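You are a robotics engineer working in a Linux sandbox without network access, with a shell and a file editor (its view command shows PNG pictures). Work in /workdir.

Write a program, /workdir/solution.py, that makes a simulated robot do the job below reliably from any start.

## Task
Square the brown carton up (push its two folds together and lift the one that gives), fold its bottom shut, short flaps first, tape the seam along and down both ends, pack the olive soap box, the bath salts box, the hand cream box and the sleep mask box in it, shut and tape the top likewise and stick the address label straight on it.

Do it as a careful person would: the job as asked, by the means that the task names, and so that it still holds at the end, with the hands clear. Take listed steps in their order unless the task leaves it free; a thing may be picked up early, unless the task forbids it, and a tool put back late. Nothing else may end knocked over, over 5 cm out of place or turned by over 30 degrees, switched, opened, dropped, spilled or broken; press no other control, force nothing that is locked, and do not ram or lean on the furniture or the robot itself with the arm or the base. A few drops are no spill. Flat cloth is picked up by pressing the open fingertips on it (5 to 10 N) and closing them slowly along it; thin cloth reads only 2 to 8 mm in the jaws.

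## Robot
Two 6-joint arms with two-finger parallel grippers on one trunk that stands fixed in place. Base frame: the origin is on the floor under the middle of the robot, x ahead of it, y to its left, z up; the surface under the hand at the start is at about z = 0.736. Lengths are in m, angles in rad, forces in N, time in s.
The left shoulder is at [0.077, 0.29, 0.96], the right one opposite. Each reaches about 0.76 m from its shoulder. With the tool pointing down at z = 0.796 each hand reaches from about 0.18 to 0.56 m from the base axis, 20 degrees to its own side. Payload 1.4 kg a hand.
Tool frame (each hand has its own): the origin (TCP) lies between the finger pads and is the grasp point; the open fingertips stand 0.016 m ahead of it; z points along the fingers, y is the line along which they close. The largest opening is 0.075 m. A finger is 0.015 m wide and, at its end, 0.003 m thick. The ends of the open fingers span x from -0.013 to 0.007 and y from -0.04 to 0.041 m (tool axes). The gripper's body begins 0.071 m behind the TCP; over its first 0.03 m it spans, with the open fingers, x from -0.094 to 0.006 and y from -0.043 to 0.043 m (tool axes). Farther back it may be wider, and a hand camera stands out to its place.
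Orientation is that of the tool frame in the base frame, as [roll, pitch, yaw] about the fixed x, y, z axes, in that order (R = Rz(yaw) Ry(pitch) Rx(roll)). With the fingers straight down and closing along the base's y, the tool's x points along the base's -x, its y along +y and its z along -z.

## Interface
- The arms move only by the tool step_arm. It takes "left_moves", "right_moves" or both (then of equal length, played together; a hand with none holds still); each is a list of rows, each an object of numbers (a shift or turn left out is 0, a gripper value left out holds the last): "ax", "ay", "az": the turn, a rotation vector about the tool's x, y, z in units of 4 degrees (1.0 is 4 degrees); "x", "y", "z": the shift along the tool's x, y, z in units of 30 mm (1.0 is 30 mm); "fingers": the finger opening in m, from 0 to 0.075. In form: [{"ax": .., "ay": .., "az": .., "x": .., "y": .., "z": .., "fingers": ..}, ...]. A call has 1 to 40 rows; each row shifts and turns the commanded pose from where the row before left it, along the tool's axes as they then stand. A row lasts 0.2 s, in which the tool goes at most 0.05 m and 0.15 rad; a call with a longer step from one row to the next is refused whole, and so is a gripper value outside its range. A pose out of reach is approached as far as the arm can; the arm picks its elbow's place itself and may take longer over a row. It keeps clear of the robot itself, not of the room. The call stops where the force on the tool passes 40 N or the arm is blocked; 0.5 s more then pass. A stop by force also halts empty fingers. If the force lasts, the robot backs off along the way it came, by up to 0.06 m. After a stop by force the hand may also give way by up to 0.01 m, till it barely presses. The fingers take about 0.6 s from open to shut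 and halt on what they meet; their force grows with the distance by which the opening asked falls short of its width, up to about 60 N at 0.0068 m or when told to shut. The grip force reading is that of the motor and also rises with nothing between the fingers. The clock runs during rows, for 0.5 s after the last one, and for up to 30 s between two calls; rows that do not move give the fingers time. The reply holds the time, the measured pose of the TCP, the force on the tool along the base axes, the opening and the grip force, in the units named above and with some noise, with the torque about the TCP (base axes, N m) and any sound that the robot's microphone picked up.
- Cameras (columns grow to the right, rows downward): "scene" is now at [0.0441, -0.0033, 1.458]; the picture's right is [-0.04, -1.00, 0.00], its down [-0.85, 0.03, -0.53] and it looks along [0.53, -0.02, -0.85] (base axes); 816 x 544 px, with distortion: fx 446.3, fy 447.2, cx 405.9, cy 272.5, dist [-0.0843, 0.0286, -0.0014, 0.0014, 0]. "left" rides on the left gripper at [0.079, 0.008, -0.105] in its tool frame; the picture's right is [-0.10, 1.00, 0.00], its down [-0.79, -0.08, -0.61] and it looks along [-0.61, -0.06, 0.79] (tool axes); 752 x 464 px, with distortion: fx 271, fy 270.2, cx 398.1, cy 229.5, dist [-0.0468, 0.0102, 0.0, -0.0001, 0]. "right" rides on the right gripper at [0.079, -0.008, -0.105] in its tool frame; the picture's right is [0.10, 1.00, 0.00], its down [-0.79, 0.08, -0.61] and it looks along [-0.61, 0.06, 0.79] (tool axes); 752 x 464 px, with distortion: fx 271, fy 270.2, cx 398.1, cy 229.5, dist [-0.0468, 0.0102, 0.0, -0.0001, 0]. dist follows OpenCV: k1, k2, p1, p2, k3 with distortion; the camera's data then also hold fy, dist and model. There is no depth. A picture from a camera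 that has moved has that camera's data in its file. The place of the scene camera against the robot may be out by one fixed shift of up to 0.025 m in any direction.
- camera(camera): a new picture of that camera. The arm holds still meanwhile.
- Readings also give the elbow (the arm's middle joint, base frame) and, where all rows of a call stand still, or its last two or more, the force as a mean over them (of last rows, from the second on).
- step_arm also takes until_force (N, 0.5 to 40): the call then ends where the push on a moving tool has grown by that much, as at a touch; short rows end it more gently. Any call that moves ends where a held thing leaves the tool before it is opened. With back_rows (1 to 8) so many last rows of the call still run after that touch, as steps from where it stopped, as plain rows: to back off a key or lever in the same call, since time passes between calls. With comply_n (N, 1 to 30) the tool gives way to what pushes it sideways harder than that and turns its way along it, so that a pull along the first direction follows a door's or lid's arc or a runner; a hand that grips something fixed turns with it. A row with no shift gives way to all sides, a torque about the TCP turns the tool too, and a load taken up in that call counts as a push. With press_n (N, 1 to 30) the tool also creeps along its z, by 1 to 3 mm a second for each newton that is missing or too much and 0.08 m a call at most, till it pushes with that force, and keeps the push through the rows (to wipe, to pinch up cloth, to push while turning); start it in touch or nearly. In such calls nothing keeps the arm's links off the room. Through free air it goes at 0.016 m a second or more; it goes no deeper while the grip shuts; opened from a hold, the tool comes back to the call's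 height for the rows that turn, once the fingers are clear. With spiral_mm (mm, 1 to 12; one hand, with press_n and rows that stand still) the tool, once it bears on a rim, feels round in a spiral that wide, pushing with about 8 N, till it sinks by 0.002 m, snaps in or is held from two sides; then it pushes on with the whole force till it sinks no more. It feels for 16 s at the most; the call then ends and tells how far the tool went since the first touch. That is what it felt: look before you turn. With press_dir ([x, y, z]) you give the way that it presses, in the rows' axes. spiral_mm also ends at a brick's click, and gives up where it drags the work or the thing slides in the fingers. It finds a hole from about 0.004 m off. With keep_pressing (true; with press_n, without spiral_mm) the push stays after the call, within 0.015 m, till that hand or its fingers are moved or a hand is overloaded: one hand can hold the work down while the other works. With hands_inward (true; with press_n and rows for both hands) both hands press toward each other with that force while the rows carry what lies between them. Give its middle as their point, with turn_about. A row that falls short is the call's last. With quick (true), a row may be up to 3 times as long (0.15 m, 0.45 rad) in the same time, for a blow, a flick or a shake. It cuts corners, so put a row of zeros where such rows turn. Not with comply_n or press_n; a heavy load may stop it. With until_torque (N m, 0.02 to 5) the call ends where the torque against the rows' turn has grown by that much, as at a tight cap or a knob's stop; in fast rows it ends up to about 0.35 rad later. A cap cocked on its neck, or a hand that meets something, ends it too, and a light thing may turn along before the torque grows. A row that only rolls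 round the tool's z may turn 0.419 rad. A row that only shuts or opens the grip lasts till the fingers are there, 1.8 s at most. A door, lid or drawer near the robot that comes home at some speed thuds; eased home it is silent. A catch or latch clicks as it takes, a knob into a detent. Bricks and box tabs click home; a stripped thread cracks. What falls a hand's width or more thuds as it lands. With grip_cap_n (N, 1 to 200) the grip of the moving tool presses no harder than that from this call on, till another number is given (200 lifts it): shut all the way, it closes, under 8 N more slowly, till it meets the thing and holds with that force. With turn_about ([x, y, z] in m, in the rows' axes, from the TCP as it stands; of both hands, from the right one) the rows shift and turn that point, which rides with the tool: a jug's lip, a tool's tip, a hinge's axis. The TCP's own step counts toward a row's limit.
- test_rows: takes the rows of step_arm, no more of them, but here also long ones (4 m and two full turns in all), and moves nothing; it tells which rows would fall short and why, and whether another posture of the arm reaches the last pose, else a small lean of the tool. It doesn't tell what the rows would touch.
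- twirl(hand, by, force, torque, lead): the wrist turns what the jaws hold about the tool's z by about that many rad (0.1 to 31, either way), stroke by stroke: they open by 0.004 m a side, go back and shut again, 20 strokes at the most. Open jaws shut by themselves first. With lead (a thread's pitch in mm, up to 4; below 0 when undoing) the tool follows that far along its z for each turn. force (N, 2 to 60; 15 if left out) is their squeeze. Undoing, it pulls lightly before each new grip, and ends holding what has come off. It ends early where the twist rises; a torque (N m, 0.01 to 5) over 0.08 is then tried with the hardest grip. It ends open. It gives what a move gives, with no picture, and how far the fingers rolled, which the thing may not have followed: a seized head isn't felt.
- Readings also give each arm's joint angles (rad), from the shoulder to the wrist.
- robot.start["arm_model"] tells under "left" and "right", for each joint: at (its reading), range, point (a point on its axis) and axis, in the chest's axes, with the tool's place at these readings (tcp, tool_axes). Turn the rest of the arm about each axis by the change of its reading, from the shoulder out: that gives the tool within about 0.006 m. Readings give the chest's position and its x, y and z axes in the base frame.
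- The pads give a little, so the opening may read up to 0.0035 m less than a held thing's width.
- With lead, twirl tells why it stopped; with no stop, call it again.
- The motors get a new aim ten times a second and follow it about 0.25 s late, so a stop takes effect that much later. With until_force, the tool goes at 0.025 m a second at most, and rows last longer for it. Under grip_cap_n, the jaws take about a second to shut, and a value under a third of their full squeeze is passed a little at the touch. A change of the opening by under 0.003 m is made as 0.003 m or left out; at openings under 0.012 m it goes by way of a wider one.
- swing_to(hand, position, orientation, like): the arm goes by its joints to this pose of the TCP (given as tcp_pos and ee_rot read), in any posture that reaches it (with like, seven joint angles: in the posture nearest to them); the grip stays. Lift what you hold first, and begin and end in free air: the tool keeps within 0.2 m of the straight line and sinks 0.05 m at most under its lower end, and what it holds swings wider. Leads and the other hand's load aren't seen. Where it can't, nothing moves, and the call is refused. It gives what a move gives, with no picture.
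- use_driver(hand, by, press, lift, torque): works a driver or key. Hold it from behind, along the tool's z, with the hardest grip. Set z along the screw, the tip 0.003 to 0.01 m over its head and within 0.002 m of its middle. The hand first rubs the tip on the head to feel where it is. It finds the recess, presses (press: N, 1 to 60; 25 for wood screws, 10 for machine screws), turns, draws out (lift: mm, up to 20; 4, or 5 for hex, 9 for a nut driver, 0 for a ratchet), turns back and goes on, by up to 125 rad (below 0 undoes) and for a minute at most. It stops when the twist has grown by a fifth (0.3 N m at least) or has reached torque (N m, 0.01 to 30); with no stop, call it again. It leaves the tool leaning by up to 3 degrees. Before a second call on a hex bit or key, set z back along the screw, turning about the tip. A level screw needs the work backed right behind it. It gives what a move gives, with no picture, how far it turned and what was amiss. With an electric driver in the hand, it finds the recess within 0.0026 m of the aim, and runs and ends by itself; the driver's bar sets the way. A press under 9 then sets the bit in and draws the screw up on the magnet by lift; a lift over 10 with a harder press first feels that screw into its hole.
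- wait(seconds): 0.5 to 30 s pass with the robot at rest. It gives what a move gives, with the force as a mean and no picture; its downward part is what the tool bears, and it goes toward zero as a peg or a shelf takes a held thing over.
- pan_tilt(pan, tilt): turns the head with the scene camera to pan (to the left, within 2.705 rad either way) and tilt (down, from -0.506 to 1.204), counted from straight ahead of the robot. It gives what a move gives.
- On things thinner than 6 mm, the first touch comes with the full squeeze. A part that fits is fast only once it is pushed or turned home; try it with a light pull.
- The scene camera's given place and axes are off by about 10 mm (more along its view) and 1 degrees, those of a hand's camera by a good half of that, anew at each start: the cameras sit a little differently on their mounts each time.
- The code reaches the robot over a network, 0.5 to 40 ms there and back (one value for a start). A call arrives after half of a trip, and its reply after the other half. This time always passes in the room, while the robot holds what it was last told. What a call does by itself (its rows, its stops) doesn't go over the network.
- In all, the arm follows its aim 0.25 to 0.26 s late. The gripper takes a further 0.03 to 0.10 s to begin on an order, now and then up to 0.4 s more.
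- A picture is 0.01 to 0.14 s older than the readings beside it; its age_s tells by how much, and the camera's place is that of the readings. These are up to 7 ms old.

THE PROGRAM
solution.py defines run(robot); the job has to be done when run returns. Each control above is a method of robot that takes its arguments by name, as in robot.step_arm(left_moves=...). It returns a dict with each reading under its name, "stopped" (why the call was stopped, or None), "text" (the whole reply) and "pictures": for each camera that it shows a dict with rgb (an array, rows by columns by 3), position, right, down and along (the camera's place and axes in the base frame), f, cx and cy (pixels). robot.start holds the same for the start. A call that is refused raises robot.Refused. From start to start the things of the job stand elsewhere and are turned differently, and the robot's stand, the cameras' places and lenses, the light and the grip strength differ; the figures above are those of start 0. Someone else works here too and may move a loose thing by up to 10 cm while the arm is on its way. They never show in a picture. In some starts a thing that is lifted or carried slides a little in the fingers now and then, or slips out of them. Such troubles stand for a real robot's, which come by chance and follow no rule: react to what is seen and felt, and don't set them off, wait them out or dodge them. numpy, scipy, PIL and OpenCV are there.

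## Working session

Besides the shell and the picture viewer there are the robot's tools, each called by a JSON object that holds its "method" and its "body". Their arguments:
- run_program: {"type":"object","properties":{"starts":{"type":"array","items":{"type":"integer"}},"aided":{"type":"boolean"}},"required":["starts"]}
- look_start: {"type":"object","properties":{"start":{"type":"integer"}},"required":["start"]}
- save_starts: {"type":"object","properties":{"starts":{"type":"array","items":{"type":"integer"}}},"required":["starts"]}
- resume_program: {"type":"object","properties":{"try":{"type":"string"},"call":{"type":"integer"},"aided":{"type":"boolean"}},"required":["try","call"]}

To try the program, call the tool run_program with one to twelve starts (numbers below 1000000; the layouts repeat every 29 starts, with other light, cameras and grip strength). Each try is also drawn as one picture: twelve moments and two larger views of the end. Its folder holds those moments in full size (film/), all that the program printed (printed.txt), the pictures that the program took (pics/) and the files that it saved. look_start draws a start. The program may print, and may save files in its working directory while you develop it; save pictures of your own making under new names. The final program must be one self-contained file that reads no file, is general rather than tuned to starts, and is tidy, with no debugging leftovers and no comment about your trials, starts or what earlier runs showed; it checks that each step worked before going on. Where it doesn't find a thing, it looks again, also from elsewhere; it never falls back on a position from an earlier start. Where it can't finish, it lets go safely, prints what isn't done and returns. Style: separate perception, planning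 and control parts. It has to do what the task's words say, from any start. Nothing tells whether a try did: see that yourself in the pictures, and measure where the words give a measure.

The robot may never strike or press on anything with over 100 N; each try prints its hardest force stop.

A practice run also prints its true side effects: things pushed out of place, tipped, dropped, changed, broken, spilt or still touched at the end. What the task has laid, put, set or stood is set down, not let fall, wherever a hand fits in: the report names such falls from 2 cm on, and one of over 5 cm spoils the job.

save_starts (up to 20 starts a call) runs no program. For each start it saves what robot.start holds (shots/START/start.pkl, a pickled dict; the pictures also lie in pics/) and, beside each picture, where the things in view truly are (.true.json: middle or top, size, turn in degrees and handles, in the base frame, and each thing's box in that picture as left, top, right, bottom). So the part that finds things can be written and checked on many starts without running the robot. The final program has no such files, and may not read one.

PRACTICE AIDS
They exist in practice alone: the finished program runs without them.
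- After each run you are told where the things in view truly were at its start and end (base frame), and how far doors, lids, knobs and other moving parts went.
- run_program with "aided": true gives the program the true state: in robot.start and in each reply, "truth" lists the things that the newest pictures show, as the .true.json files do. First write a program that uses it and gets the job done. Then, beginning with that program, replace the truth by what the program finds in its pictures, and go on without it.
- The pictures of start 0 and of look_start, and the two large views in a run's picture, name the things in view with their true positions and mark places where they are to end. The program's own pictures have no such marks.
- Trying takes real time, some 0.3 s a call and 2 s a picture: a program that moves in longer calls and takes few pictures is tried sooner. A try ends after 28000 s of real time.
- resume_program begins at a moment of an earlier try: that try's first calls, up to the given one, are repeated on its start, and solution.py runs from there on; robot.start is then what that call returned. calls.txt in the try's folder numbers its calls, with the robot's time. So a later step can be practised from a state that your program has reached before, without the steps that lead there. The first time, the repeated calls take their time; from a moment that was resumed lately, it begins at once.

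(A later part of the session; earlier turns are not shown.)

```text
truly, at the start (base frame, m): brown carton middle [0.544, -0.253, 0.749], turned -115.0 degrees; olive soap box middle [0.485, 0.015, 0.763], turned -82.0 degrees; brown carton inside top [0.504, -0.234, 0.831], turned -115.0 degrees; bath salts box middle [0.456, 0.103, 0.768], turned -1.0 degrees; hand cream box middle [0.59, -0.003, 0.763], turned -83.0 degrees; sleep mask box middle [0.618, 0.153, 0.761], turned 133.0 degrees; address label middle [0.706, -0.002, 0.823], turned -76.0 degrees; brown carton back bottom flap middle [0.394, -0.359, 0.759], turned to 0.0 degrees (shut 90.0, open 0.0); brown carton front bottom flap middle [0.462, -0.215, 0.749], turned to 0.0 degrees (shut 90.0, open 0.0); brown carton left bottom flap middle [0.478, -0.189, 0.756], turned to 0.0 degrees (shut 90.0, open 0.0); brown carton back wall middle [0.477, -0.398, 0.759], turned to 178.0 degrees (shut 90.0, open 0.0); brown carton left wall middle [0.557, -0.226, 0.756], turned to 2.0 degrees (shut 90.0, open 0.0); brown carton back top flap middle [0.559, -0.437, 0.759], turned to 0.0 degrees (shut 90.0, open 0.0); brown carton front top flap middle [0.627, -0.292, 0.749], turned to 0.0 degrees (shut 90.0, open 0.0); brown carton left top flap middle [0.636, -0.263, 0.756], turned to 0.0 degrees (shut 90.0, open 0.0); twine spool middle [0.58, 0.261, 0.79], turned -96.0 degrees
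truly, at the end (base frame, m): brown carton middle [0.536, -0.226, 0.8], turned -75.0 degrees; address label middle [0.426, -0.26, 0.852], turned -167.0 degrees; brown carton right top flap middle [0.474, -0.316, 0.847], turned to 90.0 degrees (shut 90.0, open 0.0); brown carton right wall middle [0.485, -0.355, 0.8], turned to 89.4 degrees (shut 90.0, open 0.0); brown carton back top flap middle [0.417, -0.258, 0.85], turned to 90.2 degrees (shut 90.0, open 0.0); brown carton back wall middle [0.378, -0.269, 0.8], turned to 90.6 degrees (shut 90.0, open 0.0); brown carton front top flap middle [0.496, -0.236, 0.85], turned to 90.2 degrees (shut 90.0, open 0.0); brown carton left top flap middle [0.439, -0.178, 0.847], turned to 90.0 degrees (shut 90.0, open 0.0); red tape gun middle [0.605, -0.62, 0.777], turned 1.0 degrees; note pad middle [0.466, -0.803, 0.753], turned -104.0 degrees
truly, parts that move: brown carton back bottom flap turns from 90 (shut) to 0 (open) degrees: 0 at the start, -1.3 to 90.3 on the way, 90 at the end; brown carton front bottom flap turns from 90 (shut) to 0 (open) degrees: 0 at the start, -3.3 to 90.3 on the way, 90 at the end; brown carton left bottom flap turns from 90 (shut) to 0 (open) degrees: 0 at the start, -40 to 132 on the way, 89.7 at the end; brown carton back wall turns from 90 (shut) to 0 (open) degrees: 178 at the start, 49.2 to 178 on the way, 90.6 at the end; brown carton left wall turns from 90 (shut) to 0 (open) degrees: 2 at the start, 2 to 130.8 on the way, 89.4 at the end; brown carton back top flap turns from 90 (shut) to 0 (open) degrees: 0 at the start, -3.4 to 90.3 on the way, 90.2 at the end; brown carton front top flap turns from 90 (shut) to 0 (open) degrees: 0 at the start, -3 to 90.3 on the way, 90.2 at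 the end; brown carton left top flap turns from 90 (shut) to 0 (open) degrees: 0 at the start, -1.8 to 129.1 on the way, 90 at the end
Trouble with squaring the carton up: the left hand has slipped or is caught.

start 1026: the program ran to its end; ended at 1550 s after 797 calls; force stops 0; side effects: none; picture: runs/124_start1026/film.png
truly, at the start (base frame, m): brown carton middle [0.532, -0.187, 0.738], turned -96.0 degrees; olive soap box middle [0.569, 0.157, 0.75], turned 138.0 degrees; brown carton inside top [0.487, -0.183, 0.819], turned -96.0 degrees; bath salts box middle [0.434, 0.136, 0.755], turned 27.0 degrees; hand cream box middle [0.615, -0.007, 0.75], turned -149.0 degrees; sleep mask box middle [0.412, 0.272, 0.748], turned -115.0 degrees; address label middle [0.661, 0.119, 0.811], turned -88.0 degrees; brown carton left bottom flap middle [0.448, -0.148, 0.744], turned to 0.0 degrees (shut 90.0, open 0.0); brown carton front bottom flap middle [0.441, -0.178, 0.738], turned to 0.0 degrees (shut 90.0, open 0.0); brown carton left wall middle [0.535, -0.157, 0.744], turned to 2.0 degrees (shut 90.0, open 0.0); brown carton back bottom flap middle [0.425, -0.337, 0.747], turned to 0.0 degrees (shut 90.0, open 0.0); twine spool middle [0.529, 0.314, 0.782], turned -89.0 degrees; brown carton back wall middle [0.516, -0.346, 0.747], turned to 178.0 degrees (shut 90.0, open 0.0); brown carton left top flap middle [0.622, -0.166, 0.744], turned to 0.0 degrees (shut 90.0, open 0.0); brown carton front top flap middle [0.623, -0.196, 0.738], turned to 0.0 degrees (shut 90.0, open 0.0)
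truly, at the end (base frame, m): brown carton middle [0.55, -0.104, 0.788], turned -55.0 degrees; address label middle [0.456, -0.17, 0.841], turned -147.0 degrees; brown carton back top flap middle [0.45, -0.176, 0.839], turned to 90.2 degrees (shut 90.0, open 0.0); brown carton right top flap middle [0.523, -0.21, 0.835], turned to 89.9 degrees (shut 90.0, open 0.0); brown carton back wall middle [0.416, -0.199, 0.788], turned to 90.9 degrees (shut 90.0, open 0.0); brown carton right wall middle [0.546, -0.244, 0.788], turned to 89.1 degrees (shut 90.0, open 0.0); red tape gun middle [0.649, -0.525, 0.765], turned 28.0 degrees; note pad middle [0.539, -0.756, 0.742], turned -97.0 degrees
truly, parts that move: brown carton left bottom flap turns from 90 (shut) to 0 (open) degrees: 0 at the start, -42.5 to 132.8 on the way, 89.7 at the end; brown carton front bottom flap turns from 90 (shut) to 0 (open) degrees: 0 at the start, -2.4 to 90.3 on the way, 89.9 at the end; brown carton left wall turns from 90 (shut) to 0 (open) degrees: 2 at the start, 2 to 131 on the way, 89.1 at the end; brown carton back bottom flap turns from 90 (shut) to 0 (open) degrees: 0 at the start, -1.5 to 90.3 on the way, 89.9 at the end; brown carton back wall turns from 90 (shut) to 0 (open) degrees: 178 at the start, 49 to 178 on the way, 90.9 at the end; brown carton left top flap turns from 90 (shut) to 0 (open) degrees: 0 at the start, -1.5 to 133.4 on the way, 89.9 at the end; brown carton front top flap turns from 90 (shut) to 0 (open) degrees: 0 at the start, 0 to 90.3 on the way, 90.2 at the end; brown carton back top flap turns from 90 (shut) to 0 (open) degrees: 0 at the start, -2.7 to 90.3 on the way, 90.2 at the end
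Trouble with packing the bath salts box: an arm was stopped: stopped in row 5 (right hand): the held thing left the tool; the comm

start 1027: the program ran to its end; ended at 1650 s after 820 calls; force stops 0; side effects: none; picture: runs/124_start1027/film.png
truly, at the start (base frame, m): brown carton middle [0.518, -0.205, 0.743], turned -80.0 degrees; olive soap box middle [0.456, 0.074, 0.755], turned -109.0 degrees; brown carton inside top [0.474, -0.213, 0.825], turned -80.0 degrees; bath salts box middle [0.54, 0.114, 0.76], turned -69.0 degrees; hand cream box middle [0.59, -0.002, 0.755], turned 124.0 degrees; sleep mask box middle [0.748, 0.125, 0.754], turned 137.0 degrees; address label middle [0.729, -0.009, 0.816], turned -117.0 degrees; brown carton left bottom flap middle [0.427, -0.191, 0.75], turned to 0.0 degrees (shut 90.0, open 0.0); brown carton front bottom flap middle [0.428, -0.221, 0.743], turned to 0.0 degrees (shut 90.0, open 0.0); brown carton left wall middle [0.513, -0.175, 0.75], turned to 2.0 degrees (shut 90.0, open 0.0); brown carton back bottom flap middle [0.457, -0.379, 0.752], turned to 0.0 degrees (shut 90.0, open 0.0); brown carton back wall middle [0.547, -0.362, 0.752], turned to 178.0 degrees (shut 90.0, open 0.0); brown carton left top flap middle [0.599, -0.16, 0.75], turned to 0.0 degrees (shut 90.0, open 0.0); brown carton front top flap middle [0.608, -0.189, 0.743], turned to 0.0 degrees (shut 90.0, open 0.0); brown carton back top flap middle [0.637, -0.346, 0.752], turned to 0.0 degrees (shut 90.0, open 0.0); twine spool middle [0.573, 0.273, 0.786], turned -94.0 degrees
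truly, at the end (base frame, m): brown carton middle [0.555, -0.134, 0.794], turned -65.0 degrees; address label middle [0.454, -0.187, 0.846], turned -154.0 degrees; red tape gun middle [0.567, -0.569, 0.77], turned -19.0 degrees; brown carton right top flap middle [0.51, -0.234, 0.84], turned to 90.0 degrees (shut 90.0, open 0.0); brown carton back top flap middle [0.444, -0.187, 0.844], turned to 90.3 degrees (shut 90.0, open 0.0); brown carton right wall middle [0.527, -0.27, 0.794], turned to 89.3 degrees (shut 90.0, open 0.0); brown carton back wall middle [0.407, -0.204, 0.794], turned to 90.7 degrees (shut 90.0, open 0.0); note pad middle [0.487, -0.794, 0.747], turned -102.0 degrees
truly, parts that move: brown carton left bottom flap turns from 90 (shut) to 0 (open) degrees: 0 at the start, -39.1 to 131.2 on the way, 89.7 at the end; brown carton front bottom flap turns from 90 (shut) to 0 (open) degrees: 0 at the start, -3.9 to 90.3 on the way, 90 at the end; brown carton left wall turns from 90 (shut) to 0 (open) degrees: 2 at the start, 2 to 130.9 on the way, 89.3 at the end; brown carton back bottom flap turns from 90 (shut) to 0 (open) degrees: 0 at the start, -1.6 to 90.3 on the way, 90 at the end; brown carton back wall turns from 90 (shut) to 0 (open) degrees: 178 at the start, 49.1 to 178 on the way, 90.7 at the end; brown carton left top flap turns from 90 (shut) to 0 (open) degrees: 0 at the start, -0.6 to 125.1 on the way, 90 at the end; brown carton front top flap turns from 90 (shut) to 0 (open) degrees: 0 at the start, -0.5 to 90.3 on the way, 90.2 at the end; brown carton back top flap turns from 90 (shut) to 0 (open) degrees: 0 at the start, -3.4 to 90.3 on the way, 90.3 at the end

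start 1028: the program ran to its end; ended at 1368 s after 729 calls; force stops 0; side effects: none; picture: runs/124_start1028/film.png
truly, at the start (base frame, m): brown carton middle [0.348, -0.061, 0.733], turned -70.0 degrees; olive soap box middle [0.383, 0.144, 0.748], turned -74.0 degrees; brown carton inside top [0.306, -0.076, 0.815], turned -70.0 degrees; bath salts box middle [0.277, 0.344, 0.753], turned 62.0 degrees; hand cream box middle [0.469, 0.34, 0.748], turned -50.0 degrees; sleep mask box middle [0.365, 0.244, 0.745], turned -2.0 degrees; address label middle [0.563, 0.17, 0.807], turned -78.0 degrees; brown carton left bottom flap middle [0.255, -0.063, 0.74], turned to 0.0 degrees (shut 90.0, open 0.0); brown carton left wall middle [0.337, -0.033, 0.74], turned to 2.0 degrees (shut 90.0, open 0.0); brown carton front bottom flap middle [0.262, -0.093, 0.733], turned to 0.0 degrees (shut 90.0, open 0.0); brown carton left top flap middle [0.419, -0.002, 0.74], turned to 0.0 degrees (shut 90.0, open 0.0); twine spool middle [0.366, 0.418, 0.776], turned -85.0 degrees; brown carton front top flap middle [0.434, -0.029, 0.733], turned to 0.0 degrees (shut 90.0, open 0.0); brown carton back bottom flap middle [0.318, -0.242, 0.743], turned to 0.0 degrees (shut 90.0, open 0.0); label feeder middle [0.589, 0.176, 0.769], turned -78.0 degrees; brown carton back wall middle [0.403, -0.211, 0.743], turned to 178.0 degrees (shut 90.0, open 0.0)
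truly, at the end (base frame, m): brown carton middle [0.487, -0.115, 0.784], turned -57.0 degrees; address label middle [0.388, -0.175, 0.836], turned -147.0 degrees; red tape gun middle [0.518, -0.437, 0.76], turned -2.0 degrees; note pad middle [0.456, -0.649, 0.737], turned -93.0 degrees; brown carton right top flap middle [0.458, -0.221, 0.831], turned to 89.9 degrees (shut 90.0, open 0.0); brown carton back top flap middle [0.385, -0.184, 0.834], turned to 90.2 degrees (shut 90.0, open 0.0); brown carton right wall middle [0.48, -0.255, 0.784], turned to 89.1 degrees (shut 90.0, open 0.0); brown carton back wall middle [0.351, -0.206, 0.784], turned to 90.9 degrees (shut 90.0, open 0.0); brown carton front top flap middle [0.453, -0.138, 0.834], turned to 90.2 degrees (shut 90.0, open 0.0)
truly, parts that move: brown carton left bottom flap turns from 90 (shut) to 0 (open) degrees: 0 at the start, -40.9 to 130.1 on the way, 89.7 at the end; brown carton left wall turns from 90 (shut) to 0 (open) degrees: 2 at the start, 2 to 133.2 on the way, 89.1 at the end; brown carton front bottom flap turns from 90 (shut) to 0 (open) degrees: 0 at the start, -3.2 to 90.3 on the way, 89.9 at the end; brown carton left top flap turns from 90 (shut) to 0 (open) degrees: 0 at the start, -4 to 126.5 on the way, 89.9 at the end; brown carton front top flap turns from 90 (shut) to 0 (open) degrees: 0 at the start, -3.5 to 90.3 on the way, 90.2 at the end; brown carton back bottom flap turns from 90 (shut) to 0 (open) degrees: 0 at the start, -7.5 to 90.3 on the way, 89.9 at the end; brown carton back wall turns from 90 (shut) to 0 (open) degrees: 178 at the start, 46.8 to 178 on the way, 90.9 at the end; brown carton back top flap turns from 90 (shut) to 0 (open) degrees: 0 at the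 start, -2.6 to 90.3 on the way, 90.2 at the end

start 1029: the program ran to its end; ended at 1492 s after 746 calls; force stops 0; side effects: none; picture: runs/124_start1029/film.png
truly, at the start (base frame, m): brown carton middle [0.415, -0.135, 0.743], turned -92.0 degrees; olive soap box middle [0.365, 0.076, 0.757], turned 79.0 degrees; brown carton inside top [0.371, -0.133, 0.824], turned -92.0 degrees; bath salts box middle [0.437, 0.221, 0.763], turned 77.0 degrees; hand cream box middle [0.474, 0.082, 0.757], turned 60.0 degrees; sleep mask box middle [0.337, 0.208, 0.755], turned 159.0 degrees; address label middle [0.608, 0.067, 0.816], turned -90.0 degrees; brown carton left bottom flap middle [0.329, -0.101, 0.749], turned to 0.0 degrees (shut 90.0, open 0.0); brown carton front bottom flap middle [0.324, -0.131, 0.743], turned to 0.0 degrees (shut 90.0, open 0.0); twine spool middle [0.407, 0.32, 0.786], turned -87.0 degrees; brown carton left wall middle [0.416, -0.104, 0.749], turned to 2.0 degrees (shut 90.0, open 0.0); brown carton back bottom flap middle [0.318, -0.291, 0.752], turned to 0.0 degrees (shut 90.0, open 0.0); brown carton back wall middle [0.409, -0.294, 0.752], turned to 178.0 degrees (shut 90.0, open 0.0); brown carton left top flap middle [0.504, -0.108, 0.749], turned to 0.0 degrees (shut 90.0, open 0.0); brown carton front top flap middle [0.507, -0.138, 0.743], turned to 0.0 degrees (shut 90.0, open 0.0); brown carton back top flap middle [0.5, -0.298, 0.752], turned to 0.0 degrees (shut 90.0, open 0.0)
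truly, at the end (base frame, m): brown carton middle [0.493, -0.137, 0.793], turned -63.0 degrees; address label middle [0.392, -0.18, 0.846], turned -152.0 degrees; red tape gun middle [0.475, -0.517, 0.77], turned 7.0 degrees; brown carton right top flap middle [0.452, -0.238, 0.84], turned to 90.0 degrees (shut 90.0, open 0.0); brown carton right wall middle [0.471, -0.274, 0.793], turned to 89.0 degrees (shut 90.0, open 0.0); brown carton back top flap middle [0.384, -0.194, 0.844], turned to 90.3 degrees (shut 90.0, open 0.0); brown carton back wall middle [0.348, -0.212, 0.793], turned to 91.0 degrees (shut 90.0, open 0.0); note pad middle [0.462, -0.748, 0.747], turned -95.0 degrees; brown carton front top flap middle [0.457, -0.155, 0.844], turned to 90.2 degrees (shut 90.0, open 0.0)
truly, parts that move: brown carton left bottom flap turns from 90 (shut) to 0 (open) degrees: 0 at the start, -42.9 to 133 on the way, 89.7 at the end; brown carton front bottom flap turns from 90 (shut) to 0 (open) degrees: 0 at the start, -2.6 to 90.3 on the way, 90 at the end; brown carton left wall turns from 90 (shut) to 0 (open) degrees: 2 at the start, 2 to 132.3 on the way, 89 at the end; brown carton back bottom flap turns from 90 (shut) to 0 (open) degrees: 0 at the start, -1.9 to 90.3 on the way, 90 at the end; brown carton back wall turns from 90 (shut) to 0 (open) degrees: 178 at the start, 47.7 to 178 on the way, 91 at the end; brown carton left top flap turns from 90 (shut) to 0 (open) degrees: 0 at the start, -0.4 to 130.4 on the way, 90 at the end; brown carton front top flap turns from 90 (shut) to 0 (open) degrees: 0 at the start, -2.9 to 90.3 on the way, 90.2 at the end; brown carton back top flap turns from 90 (shut) to 0 (open) degrees: 0 at the start, -2 to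 90.3 on the way, 90.3 at the end

start 1030: the program ran to its end; ended at 1560 s after 803 calls; force stops 0; side effects: none; picture: runs/124_start1030/film.png
truly, at the start (base frame, m): brown carton middle [0.513, -0.222, 0.75], turned -98.0 degrees; olive soap box middle [0.433, 0.023, 0.763], turned 86.0 degrees; brown carton inside top [0.468, -0.216, 0.832], turned -98.0 degrees; bath salts box middle [0.5, 0.029, 0.767], turned 91.0 degrees; hand cream box middle [0.571, -0.023, 0.763], turned -62.0 degrees; sleep mask box middle [0.455, 0.141, 0.761], turned -6.0 degrees; address label middle [0.7, 0.039, 0.824], turned -73.0 degrees; brown carton left bottom flap middle [0.43, -0.181, 0.757], turned to 0.0 degrees (shut 90.0, open 0.0); brown carton front bottom flap middle [0.422, -0.21, 0.75], turned to 0.0 degrees (shut 90.0, open 0.0); brown carton left wall middle [0.517, -0.192, 0.757], turned to 2.0 degrees (shut 90.0, open 0.0); brown carton back bottom flap middle [0.401, -0.369, 0.76], turned to 0.0 degrees (shut 90.0, open 0.0); brown carton back wall middle [0.491, -0.381, 0.76], turned to 178.0 degrees (shut 90.0, open 0.0); brown carton left top flap middle [0.603, -0.204, 0.757], turned to 0.0 degrees (shut 90.0, open 0.0); brown carton front top flap middle [0.603, -0.234, 0.75], turned to 0.0 degrees (shut 90.0, open 0.0); brown carton back top flap middle [0.582, -0.393, 0.76], turned to 0.0 degrees (shut 90.0, open 0.0); twine spool middle [0.573, 0.284, 0.79], turned -94.0 degrees
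truly, at the end (base frame, m): brown carton middle [0.541, -0.202, 0.801], turned -78.0 degrees; address label middle [0.431, -0.23, 0.853], turned -167.0 degrees; brown carton right top flap middle [0.476, -0.29, 0.848], turned to 90.0 degrees (shut 90.0, open 0.0); brown carton right wall middle [0.484, -0.33, 0.801], turned to 89.1 degrees (shut 90.0, open 0.0); red tape gun middle [0.535, -0.578, 0.777], turned -1.0 degrees; brown carton back top flap middle [0.421, -0.23, 0.851], turned to 90.3 degrees (shut 90.0, open 0.0); brown carton back wall middle [0.381, -0.238, 0.801], turned to 90.9 degrees (shut 90.0, open 0.0); brown carton front top flap middle [0.501, -0.211, 0.851], turned to 90.2 degrees (shut 90.0, open 0.0); note pad middle [0.495, -0.783, 0.755], turned -102.0 degrees; brown carton left top flap middle [0.447, -0.151, 0.848], turned to 90.0 degrees (shut 90.0, open 0.0)
truly, parts that move: brown carton left bottom flap turns from 90 (shut) to 0 (open) degrees: 0 at the start, -40.5 to 132.8 on the way, 89.7 at the end; brown carton front bottom flap turns from 90 (shut) to 0 (open) degrees: 0 at the start, -3 to 90.3 on the way, 89.9 at the end; brown carton left wall turns from 90 (shut) to 0 (open) degrees: 2 at the start, 2 to 131.9 on the way, 89.1 at the end; brown carton back bottom flap turns from 90 (shut) to 0 (open) degrees: 0 at the start, -1.5 to 90.3 on the way, 90 at the end; brown carton back wall turns from 90 (shut) to 0 (open) degrees: 178 at the start, 48.1 to 178 on the way, 90.9 at the end; brown carton left top flap turns from 90 (shut) to 0 (open) degrees: 0 at the start, -1.6 to 132.5 on the way, 90 at the end; brown carton front top flap turns from 90 (shut) to 0 (open) degrees: 0 at the start, -0.7 to 90.3 on the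 way, 90.2 at the end; brown carton back top flap turns from 90 (shut) to 0 (open) degrees: 0 at the start, -3.1 to 90.3 on the way, 90.3 at the end

start 1031: the program ran to its end; ended at 1441 s after 769 calls; force stops 0; side effects: none; picture: runs/124_start1031/film.png
truly, at the start (base frame, m): brown carton middle [0.498, -0.152, 0.741], turned -82.0 degrees; olive soap box middle [0.46, 0.084, 0.754], turned 12.0 degrees; brown carton inside top [0.454, -0.158, 0.823], turned -82.0 degrees; bath salts box middle [0.472, 0.259, 0.759], turned 14.0 degrees; hand cream box middle [0.591, 0.092, 0.754], turned 114.0 degrees; sleep mask box middle [0.623, 0.228, 0.752], turned 84.0 degrees; address label middle [0.694, 0.014, 0.814], turned -87.0 degrees; brown carton left bottom flap middle [0.407, -0.134, 0.748], turned to 0.0 degrees (shut 90.0, open 0.0); brown carton front bottom flap middle [0.407, -0.164, 0.741], turned to 0.0 degrees (shut 90.0, open 0.0); brown carton left wall middle [0.494, -0.122, 0.748], turned to 2.0 degrees (shut 90.0, open 0.0); brown carton back bottom flap middle [0.429, -0.323, 0.75], turned to 0.0 degrees (shut 90.0, open 0.0); twine spool middle [0.581, 0.322, 0.784], turned -97.0 degrees; brown carton left top flap middle [0.581, -0.111, 0.748], turned to 0.0 degrees (shut 90.0, open 0.0); brown carton back wall middle [0.519, -0.311, 0.75], turned to 178.0 degrees (shut 90.0, open 0.0); brown carton front top flap middle [0.588, -0.14, 0.741], turned to 0.0 degrees (shut 90.0, open 0.0)
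truly, at the end (base frame, m): brown carton middle [0.543, -0.154, 0.792], turned -57.0 degrees; address label middle [0.447, -0.221, 0.844], turned -152.0 degrees; brown carton back top flap middle [0.442, -0.224, 0.842], turned to 90.3 degrees (shut 90.0, open 0.0); red tape gun middle [0.557, -0.549, 0.768], turned -9.0 degrees; brown carton right top flap middle [0.514, -0.26, 0.838], turned to 90.0 degrees (shut 90.0, open 0.0); brown carton back wall middle [0.408, -0.246, 0.792], turned to 90.9 degrees (shut 90.0, open 0.0); brown carton right wall middle [0.537, -0.294, 0.792], turned to 89.1 degrees (shut 90.0, open 0.0); note pad middle [0.442, -0.739, 0.745], turned -105.0 degrees; brown carton front top flap middle [0.509, -0.177, 0.842], turned to 90.2 degrees (shut 90.0, open 0.0); brown carton left top flap middle [0.437, -0.14, 0.838], turned to 90.0 degrees (shut 90.0, open 0.0)
truly, parts that move: brown carton left bottom flap turns from 90 (shut) to 0 (open) degrees: 0 at the start, -39.3 to 132.4 on the way, 89.7 at the end; brown carton front bottom flap turns from 90 (shut) to 0 (open) degrees: 0 at the start, -3.3 to 90.3 on the way, 90 at the end; brown carton left wall turns from 90 (shut) to 0 (open) degrees: 2 at the start, 2 to 131.8 on the way, 89.1 at the end; brown carton back bottom flap turns from 90 (shut) to 0 (open) degrees: 0 at the start, -1.4 to 90.3 on the way, 90 at the end; brown carton left top flap turns from 90 (shut) to 0 (open) degrees: 0 at the start, -2 to 133 on the way, 90 at the end; brown carton back wall turns from 90 (shut) to 0 (open) degrees: 178 at the start, 48.2 to 178 on the way, 90.9 at the end; brown carton front top flap turns from 90 (shut) to 0 (open) degrees: 0 at the start, -2 to 90.3 on the way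, 90.2 at the end; brown carton back top flap turns from 90 (shut) to 0 (open) degrees: 0 at the start, -2.6 to 90.3 on the way, 90.3 at the end
Trouble with packing the olive soap box: an arm was stopped: stopped in row 4 (left hand): the held thing left the tool; the comma
Trouble with packing the olive soap box: the olive soap box is not where it was.

start 1032: the program ran to its end; ended at 1574 s after 812 calls; force stops 0; side effects: none; picture: runs/124_start1032/film.png
truly, at the start (base frame, m): brown carton middle [0.454, -0.267, 0.741], turned -73.0 degrees; olive soap box middle [0.283, -0.107, 0.754], turned -57.0 degrees; brown carton inside top [0.411, -0.28, 0.822], turned -73.0 degrees; bath salts box middle [0.316, 0.075, 0.759], turned 162.0 degrees; hand cream box middle [0.431, -0.017, 0.754], turned -13.0 degrees; sleep mask box middle [0.479, 0.111, 0.752], turned -64.0 degrees; address label middle [0.566, -0.054, 0.814], turned -105.0 degrees; brown carton left bottom flap middle [0.361, -0.263, 0.747], turned to 0.0 degrees (shut 90.0, open 0.0); twine spool middle [0.44, 0.216, 0.784], turned -97.0 degrees; brown carton front bottom flap middle [0.366, -0.293, 0.741], turned to 0.0 degrees (shut 90.0, open 0.0); brown carton left wall middle [0.445, -0.238, 0.747], turned to 2.0 degrees (shut 90.0, open 0.0); brown carton left top flap middle [0.529, -0.213, 0.747], turned to 0.0 degrees (shut 90.0, open 0.0); brown carton back bottom flap middle [0.412, -0.446, 0.75], turned to 0.0 degrees (shut 90.0, open 0.0); brown carton front top flap middle [0.541, -0.241, 0.741], turned to 0.0 degrees (shut 90.0, open 0.0); brown carton back wall middle [0.5, -0.42, 0.75], turned to 178.0 degrees (shut 90.0, open 0.0); label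 feeder middle [0.592, -0.061, 0.776], turned -105.0 degrees
truly, at the end (base frame, m): brown carton middle [0.495, -0.237, 0.791], turned -80.0 degrees; address label middle [0.381, -0.257, 0.844], turned -169.0 degrees; brown carton right top flap middle [0.427, -0.322, 0.838], turned to 90.0 degrees (shut 90.0, open 0.0); brown carton right wall middle [0.434, -0.362, 0.791], turned to 89.7 degrees (shut 90.0, open 0.0); brown carton back top flap middle [0.374, -0.26, 0.842], turned to 90.3 degrees (shut 90.0, open 0.0); red tape gun middle [0.446, -0.621, 0.768], turned 2.0 degrees; brown carton back wall middle [0.334, -0.267, 0.791], turned to 90.3 degrees (shut 90.0, open 0.0); brown carton front top flap middle [0.455, -0.244, 0.842], turned to 90.2 degrees (shut 90.0, open 0.0); brown carton left top flap middle [0.402, -0.182, 0.838], turned to 90.0 degrees (shut 90.0, open 0.0); twine spool middle [0.44, 0.216, 0.784], turned -97.0 degrees
truly, parts that move: brown carton left bottom flap turns from 90 (shut) to 0 (open) degrees: 0 at the start, -42.4 to 128.6 on the way, 89.7 at the end; brown carton front bottom flap turns from 90 (shut) to 0 (open) degrees: 0 at the start, -3.3 to 90.3 on the way, 90 at the end; brown carton left wall turns from 90 (shut) to 0 (open) degrees: 2 at the start, 2 to 135 on the way, 89.7 at the end; brown carton left top flap turns from 90 (shut) to 0 (open) degrees: 0 at the start, -3.5 to 127.1 on the way, 90 at the end; brown carton back bottom flap turns from 90 (shut) to 0 (open) degrees: 0 at the start, -1.9 to 90.3 on the way, 90 at the end; brown carton front top flap turns from 90 (shut) to 0 (open) degrees: 0 at the start, -0.2 to 90.3 on the way, 90.2 at the end; brown carton back wall turns from 90 (shut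) to 0 (open) degrees: 178 at the start, 45 to 178 on the way, 90.3 at the end; brown carton back top flap turns from 90 (shut) to 0 (open) degrees: 0 at the start, -2.6 to 90.3 on the way, 90.3 at the end
Trouble with squaring the carton up: the olive soap box is not where it was.
Trouble with sticking the label on: the left hand has missed its grip.

start 1033: the program ran to its end; ended at 1646 s after 830 calls; force stops 0; side effects: none; picture: runs/124_start1033/film.png
truly, at the start (base frame, m): brown carton middle [0.523, -0.16, 0.749], turned -93.0 degrees; olive soap box middle [0.419, 0.042, 0.763], turned -90.0 degrees; brown carton inside top [0.478, -0.157, 0.831], turned -93.0 degrees; bath salts box middle [0.406, 0.131, 0.769], turned 37.0 degrees; hand cream box middle [0.534, 0.005, 0.763], turned 176.0 degrees; sleep mask box middle [0.633, 0.167, 0.761], turned 4.0 degrees; address label middle [0.649, 0.043, 0.822], turned -93.0 degrees; brown carton left bottom flap middle [0.437, -0.125, 0.756], turned to 0.0 degrees (shut 90.0, open 0.0); brown carton front bottom flap middle [0.432, -0.154, 0.749], turned to 0.0 degrees (shut 90.0, open 0.0); brown carton back bottom flap middle [0.422, -0.314, 0.758], turned to 0.0 degrees (shut 90.0, open 0.0); brown carton left wall middle [0.524, -0.13, 0.756], turned to 2.0 degrees (shut 90.0, open 0.0); brown carton back wall middle [0.514, -0.319, 0.758], turned to 178.0 degrees (shut 90.0, open 0.0); twine spool middle [0.529, 0.301, 0.793], turned -93.0 degrees; brown carton left top flap middle [0.612, -0.135, 0.756], turned to 0.0 degrees (shut 90.0, open 0.0); brown carton front top flap middle [0.614, -0.165, 0.749], turned to 0.0 degrees (shut 90.0, open 0.0); brown carton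 back top flap middle [0.605, -0.324, 0.758], turned to 0.0 degrees (shut 90.0, open 0.0)
truly, at the end (base frame, m): brown carton middle [0.511, -0.154, 0.8], turned -59.0 degrees; address label middle [0.412, -0.212, 0.852], turned -147.0 degrees; red tape gun middle [0.53, -0.547, 0.776], turned 2.0 degrees; brown carton right top flap middle [0.478, -0.258, 0.846], turned to 89.9 degrees (shut 90.0, open 0.0); brown carton back top flap middle [0.406, -0.219, 0.85], turned to 90.2 degrees (shut 90.0, open 0.0); brown carton right wall middle [0.499, -0.293, 0.8], turned to 89.4 degrees (shut 90.0, open 0.0); brown carton back wall middle [0.371, -0.24, 0.8], turned to 90.6 degrees (shut 90.0, open 0.0); note pad middle [0.458, -0.767, 0.753], turned -101.0 degrees; brown carton front top flap middle [0.476, -0.175, 0.85], turned to 90.2 degrees (shut 90.0, open 0.0); brown carton left top flap middle [0.405, -0.136, 0.846], turned to 89.9 degrees (shut 90.0, open 0.0)
truly, parts that move: brown carton left bottom flap turns from 90 (shut) to 0 (open) degrees: 0 at the start, -38.8 to 133.4 on the way, 89.7 at the end; brown carton front bottom flap turns from 90 (shut) to 0 (open) degrees: 0 at the start, -3 to 90.3 on the way, 90 at the end; brown carton back bottom flap turns from 90 (shut) to 0 (open) degrees: 0 at the start, -1.4 to 90.3 on the way, 90 at the end; brown carton left wall turns from 90 (shut) to 0 (open) degrees: 2 at the start, 2 to 132.1 on the way, 89.4 at the end; brown carton back wall turns from 90 (shut) to 0 (open) degrees: 178 at the start, 47.9 to 178 on the way, 90.6 at the end; brown carton left top flap turns from 90 (shut) to 0 (open) degrees: 0 at the start, -1.1 to 127.4 on the way, 89.9 at the end; brown carton front top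 flap turns from 90 (shut) to 0 (open) degrees: 0 at the start, -1.3 to 90.3 on the way, 90.2 at the end; brown carton back top flap turns from 90 (shut) to 0 (open) degrees: 0 at the start, -3 to 90.3 on the way, 90.2 at the end
Trouble with packing the bath salts box: the bath salts box is not where it was.
```

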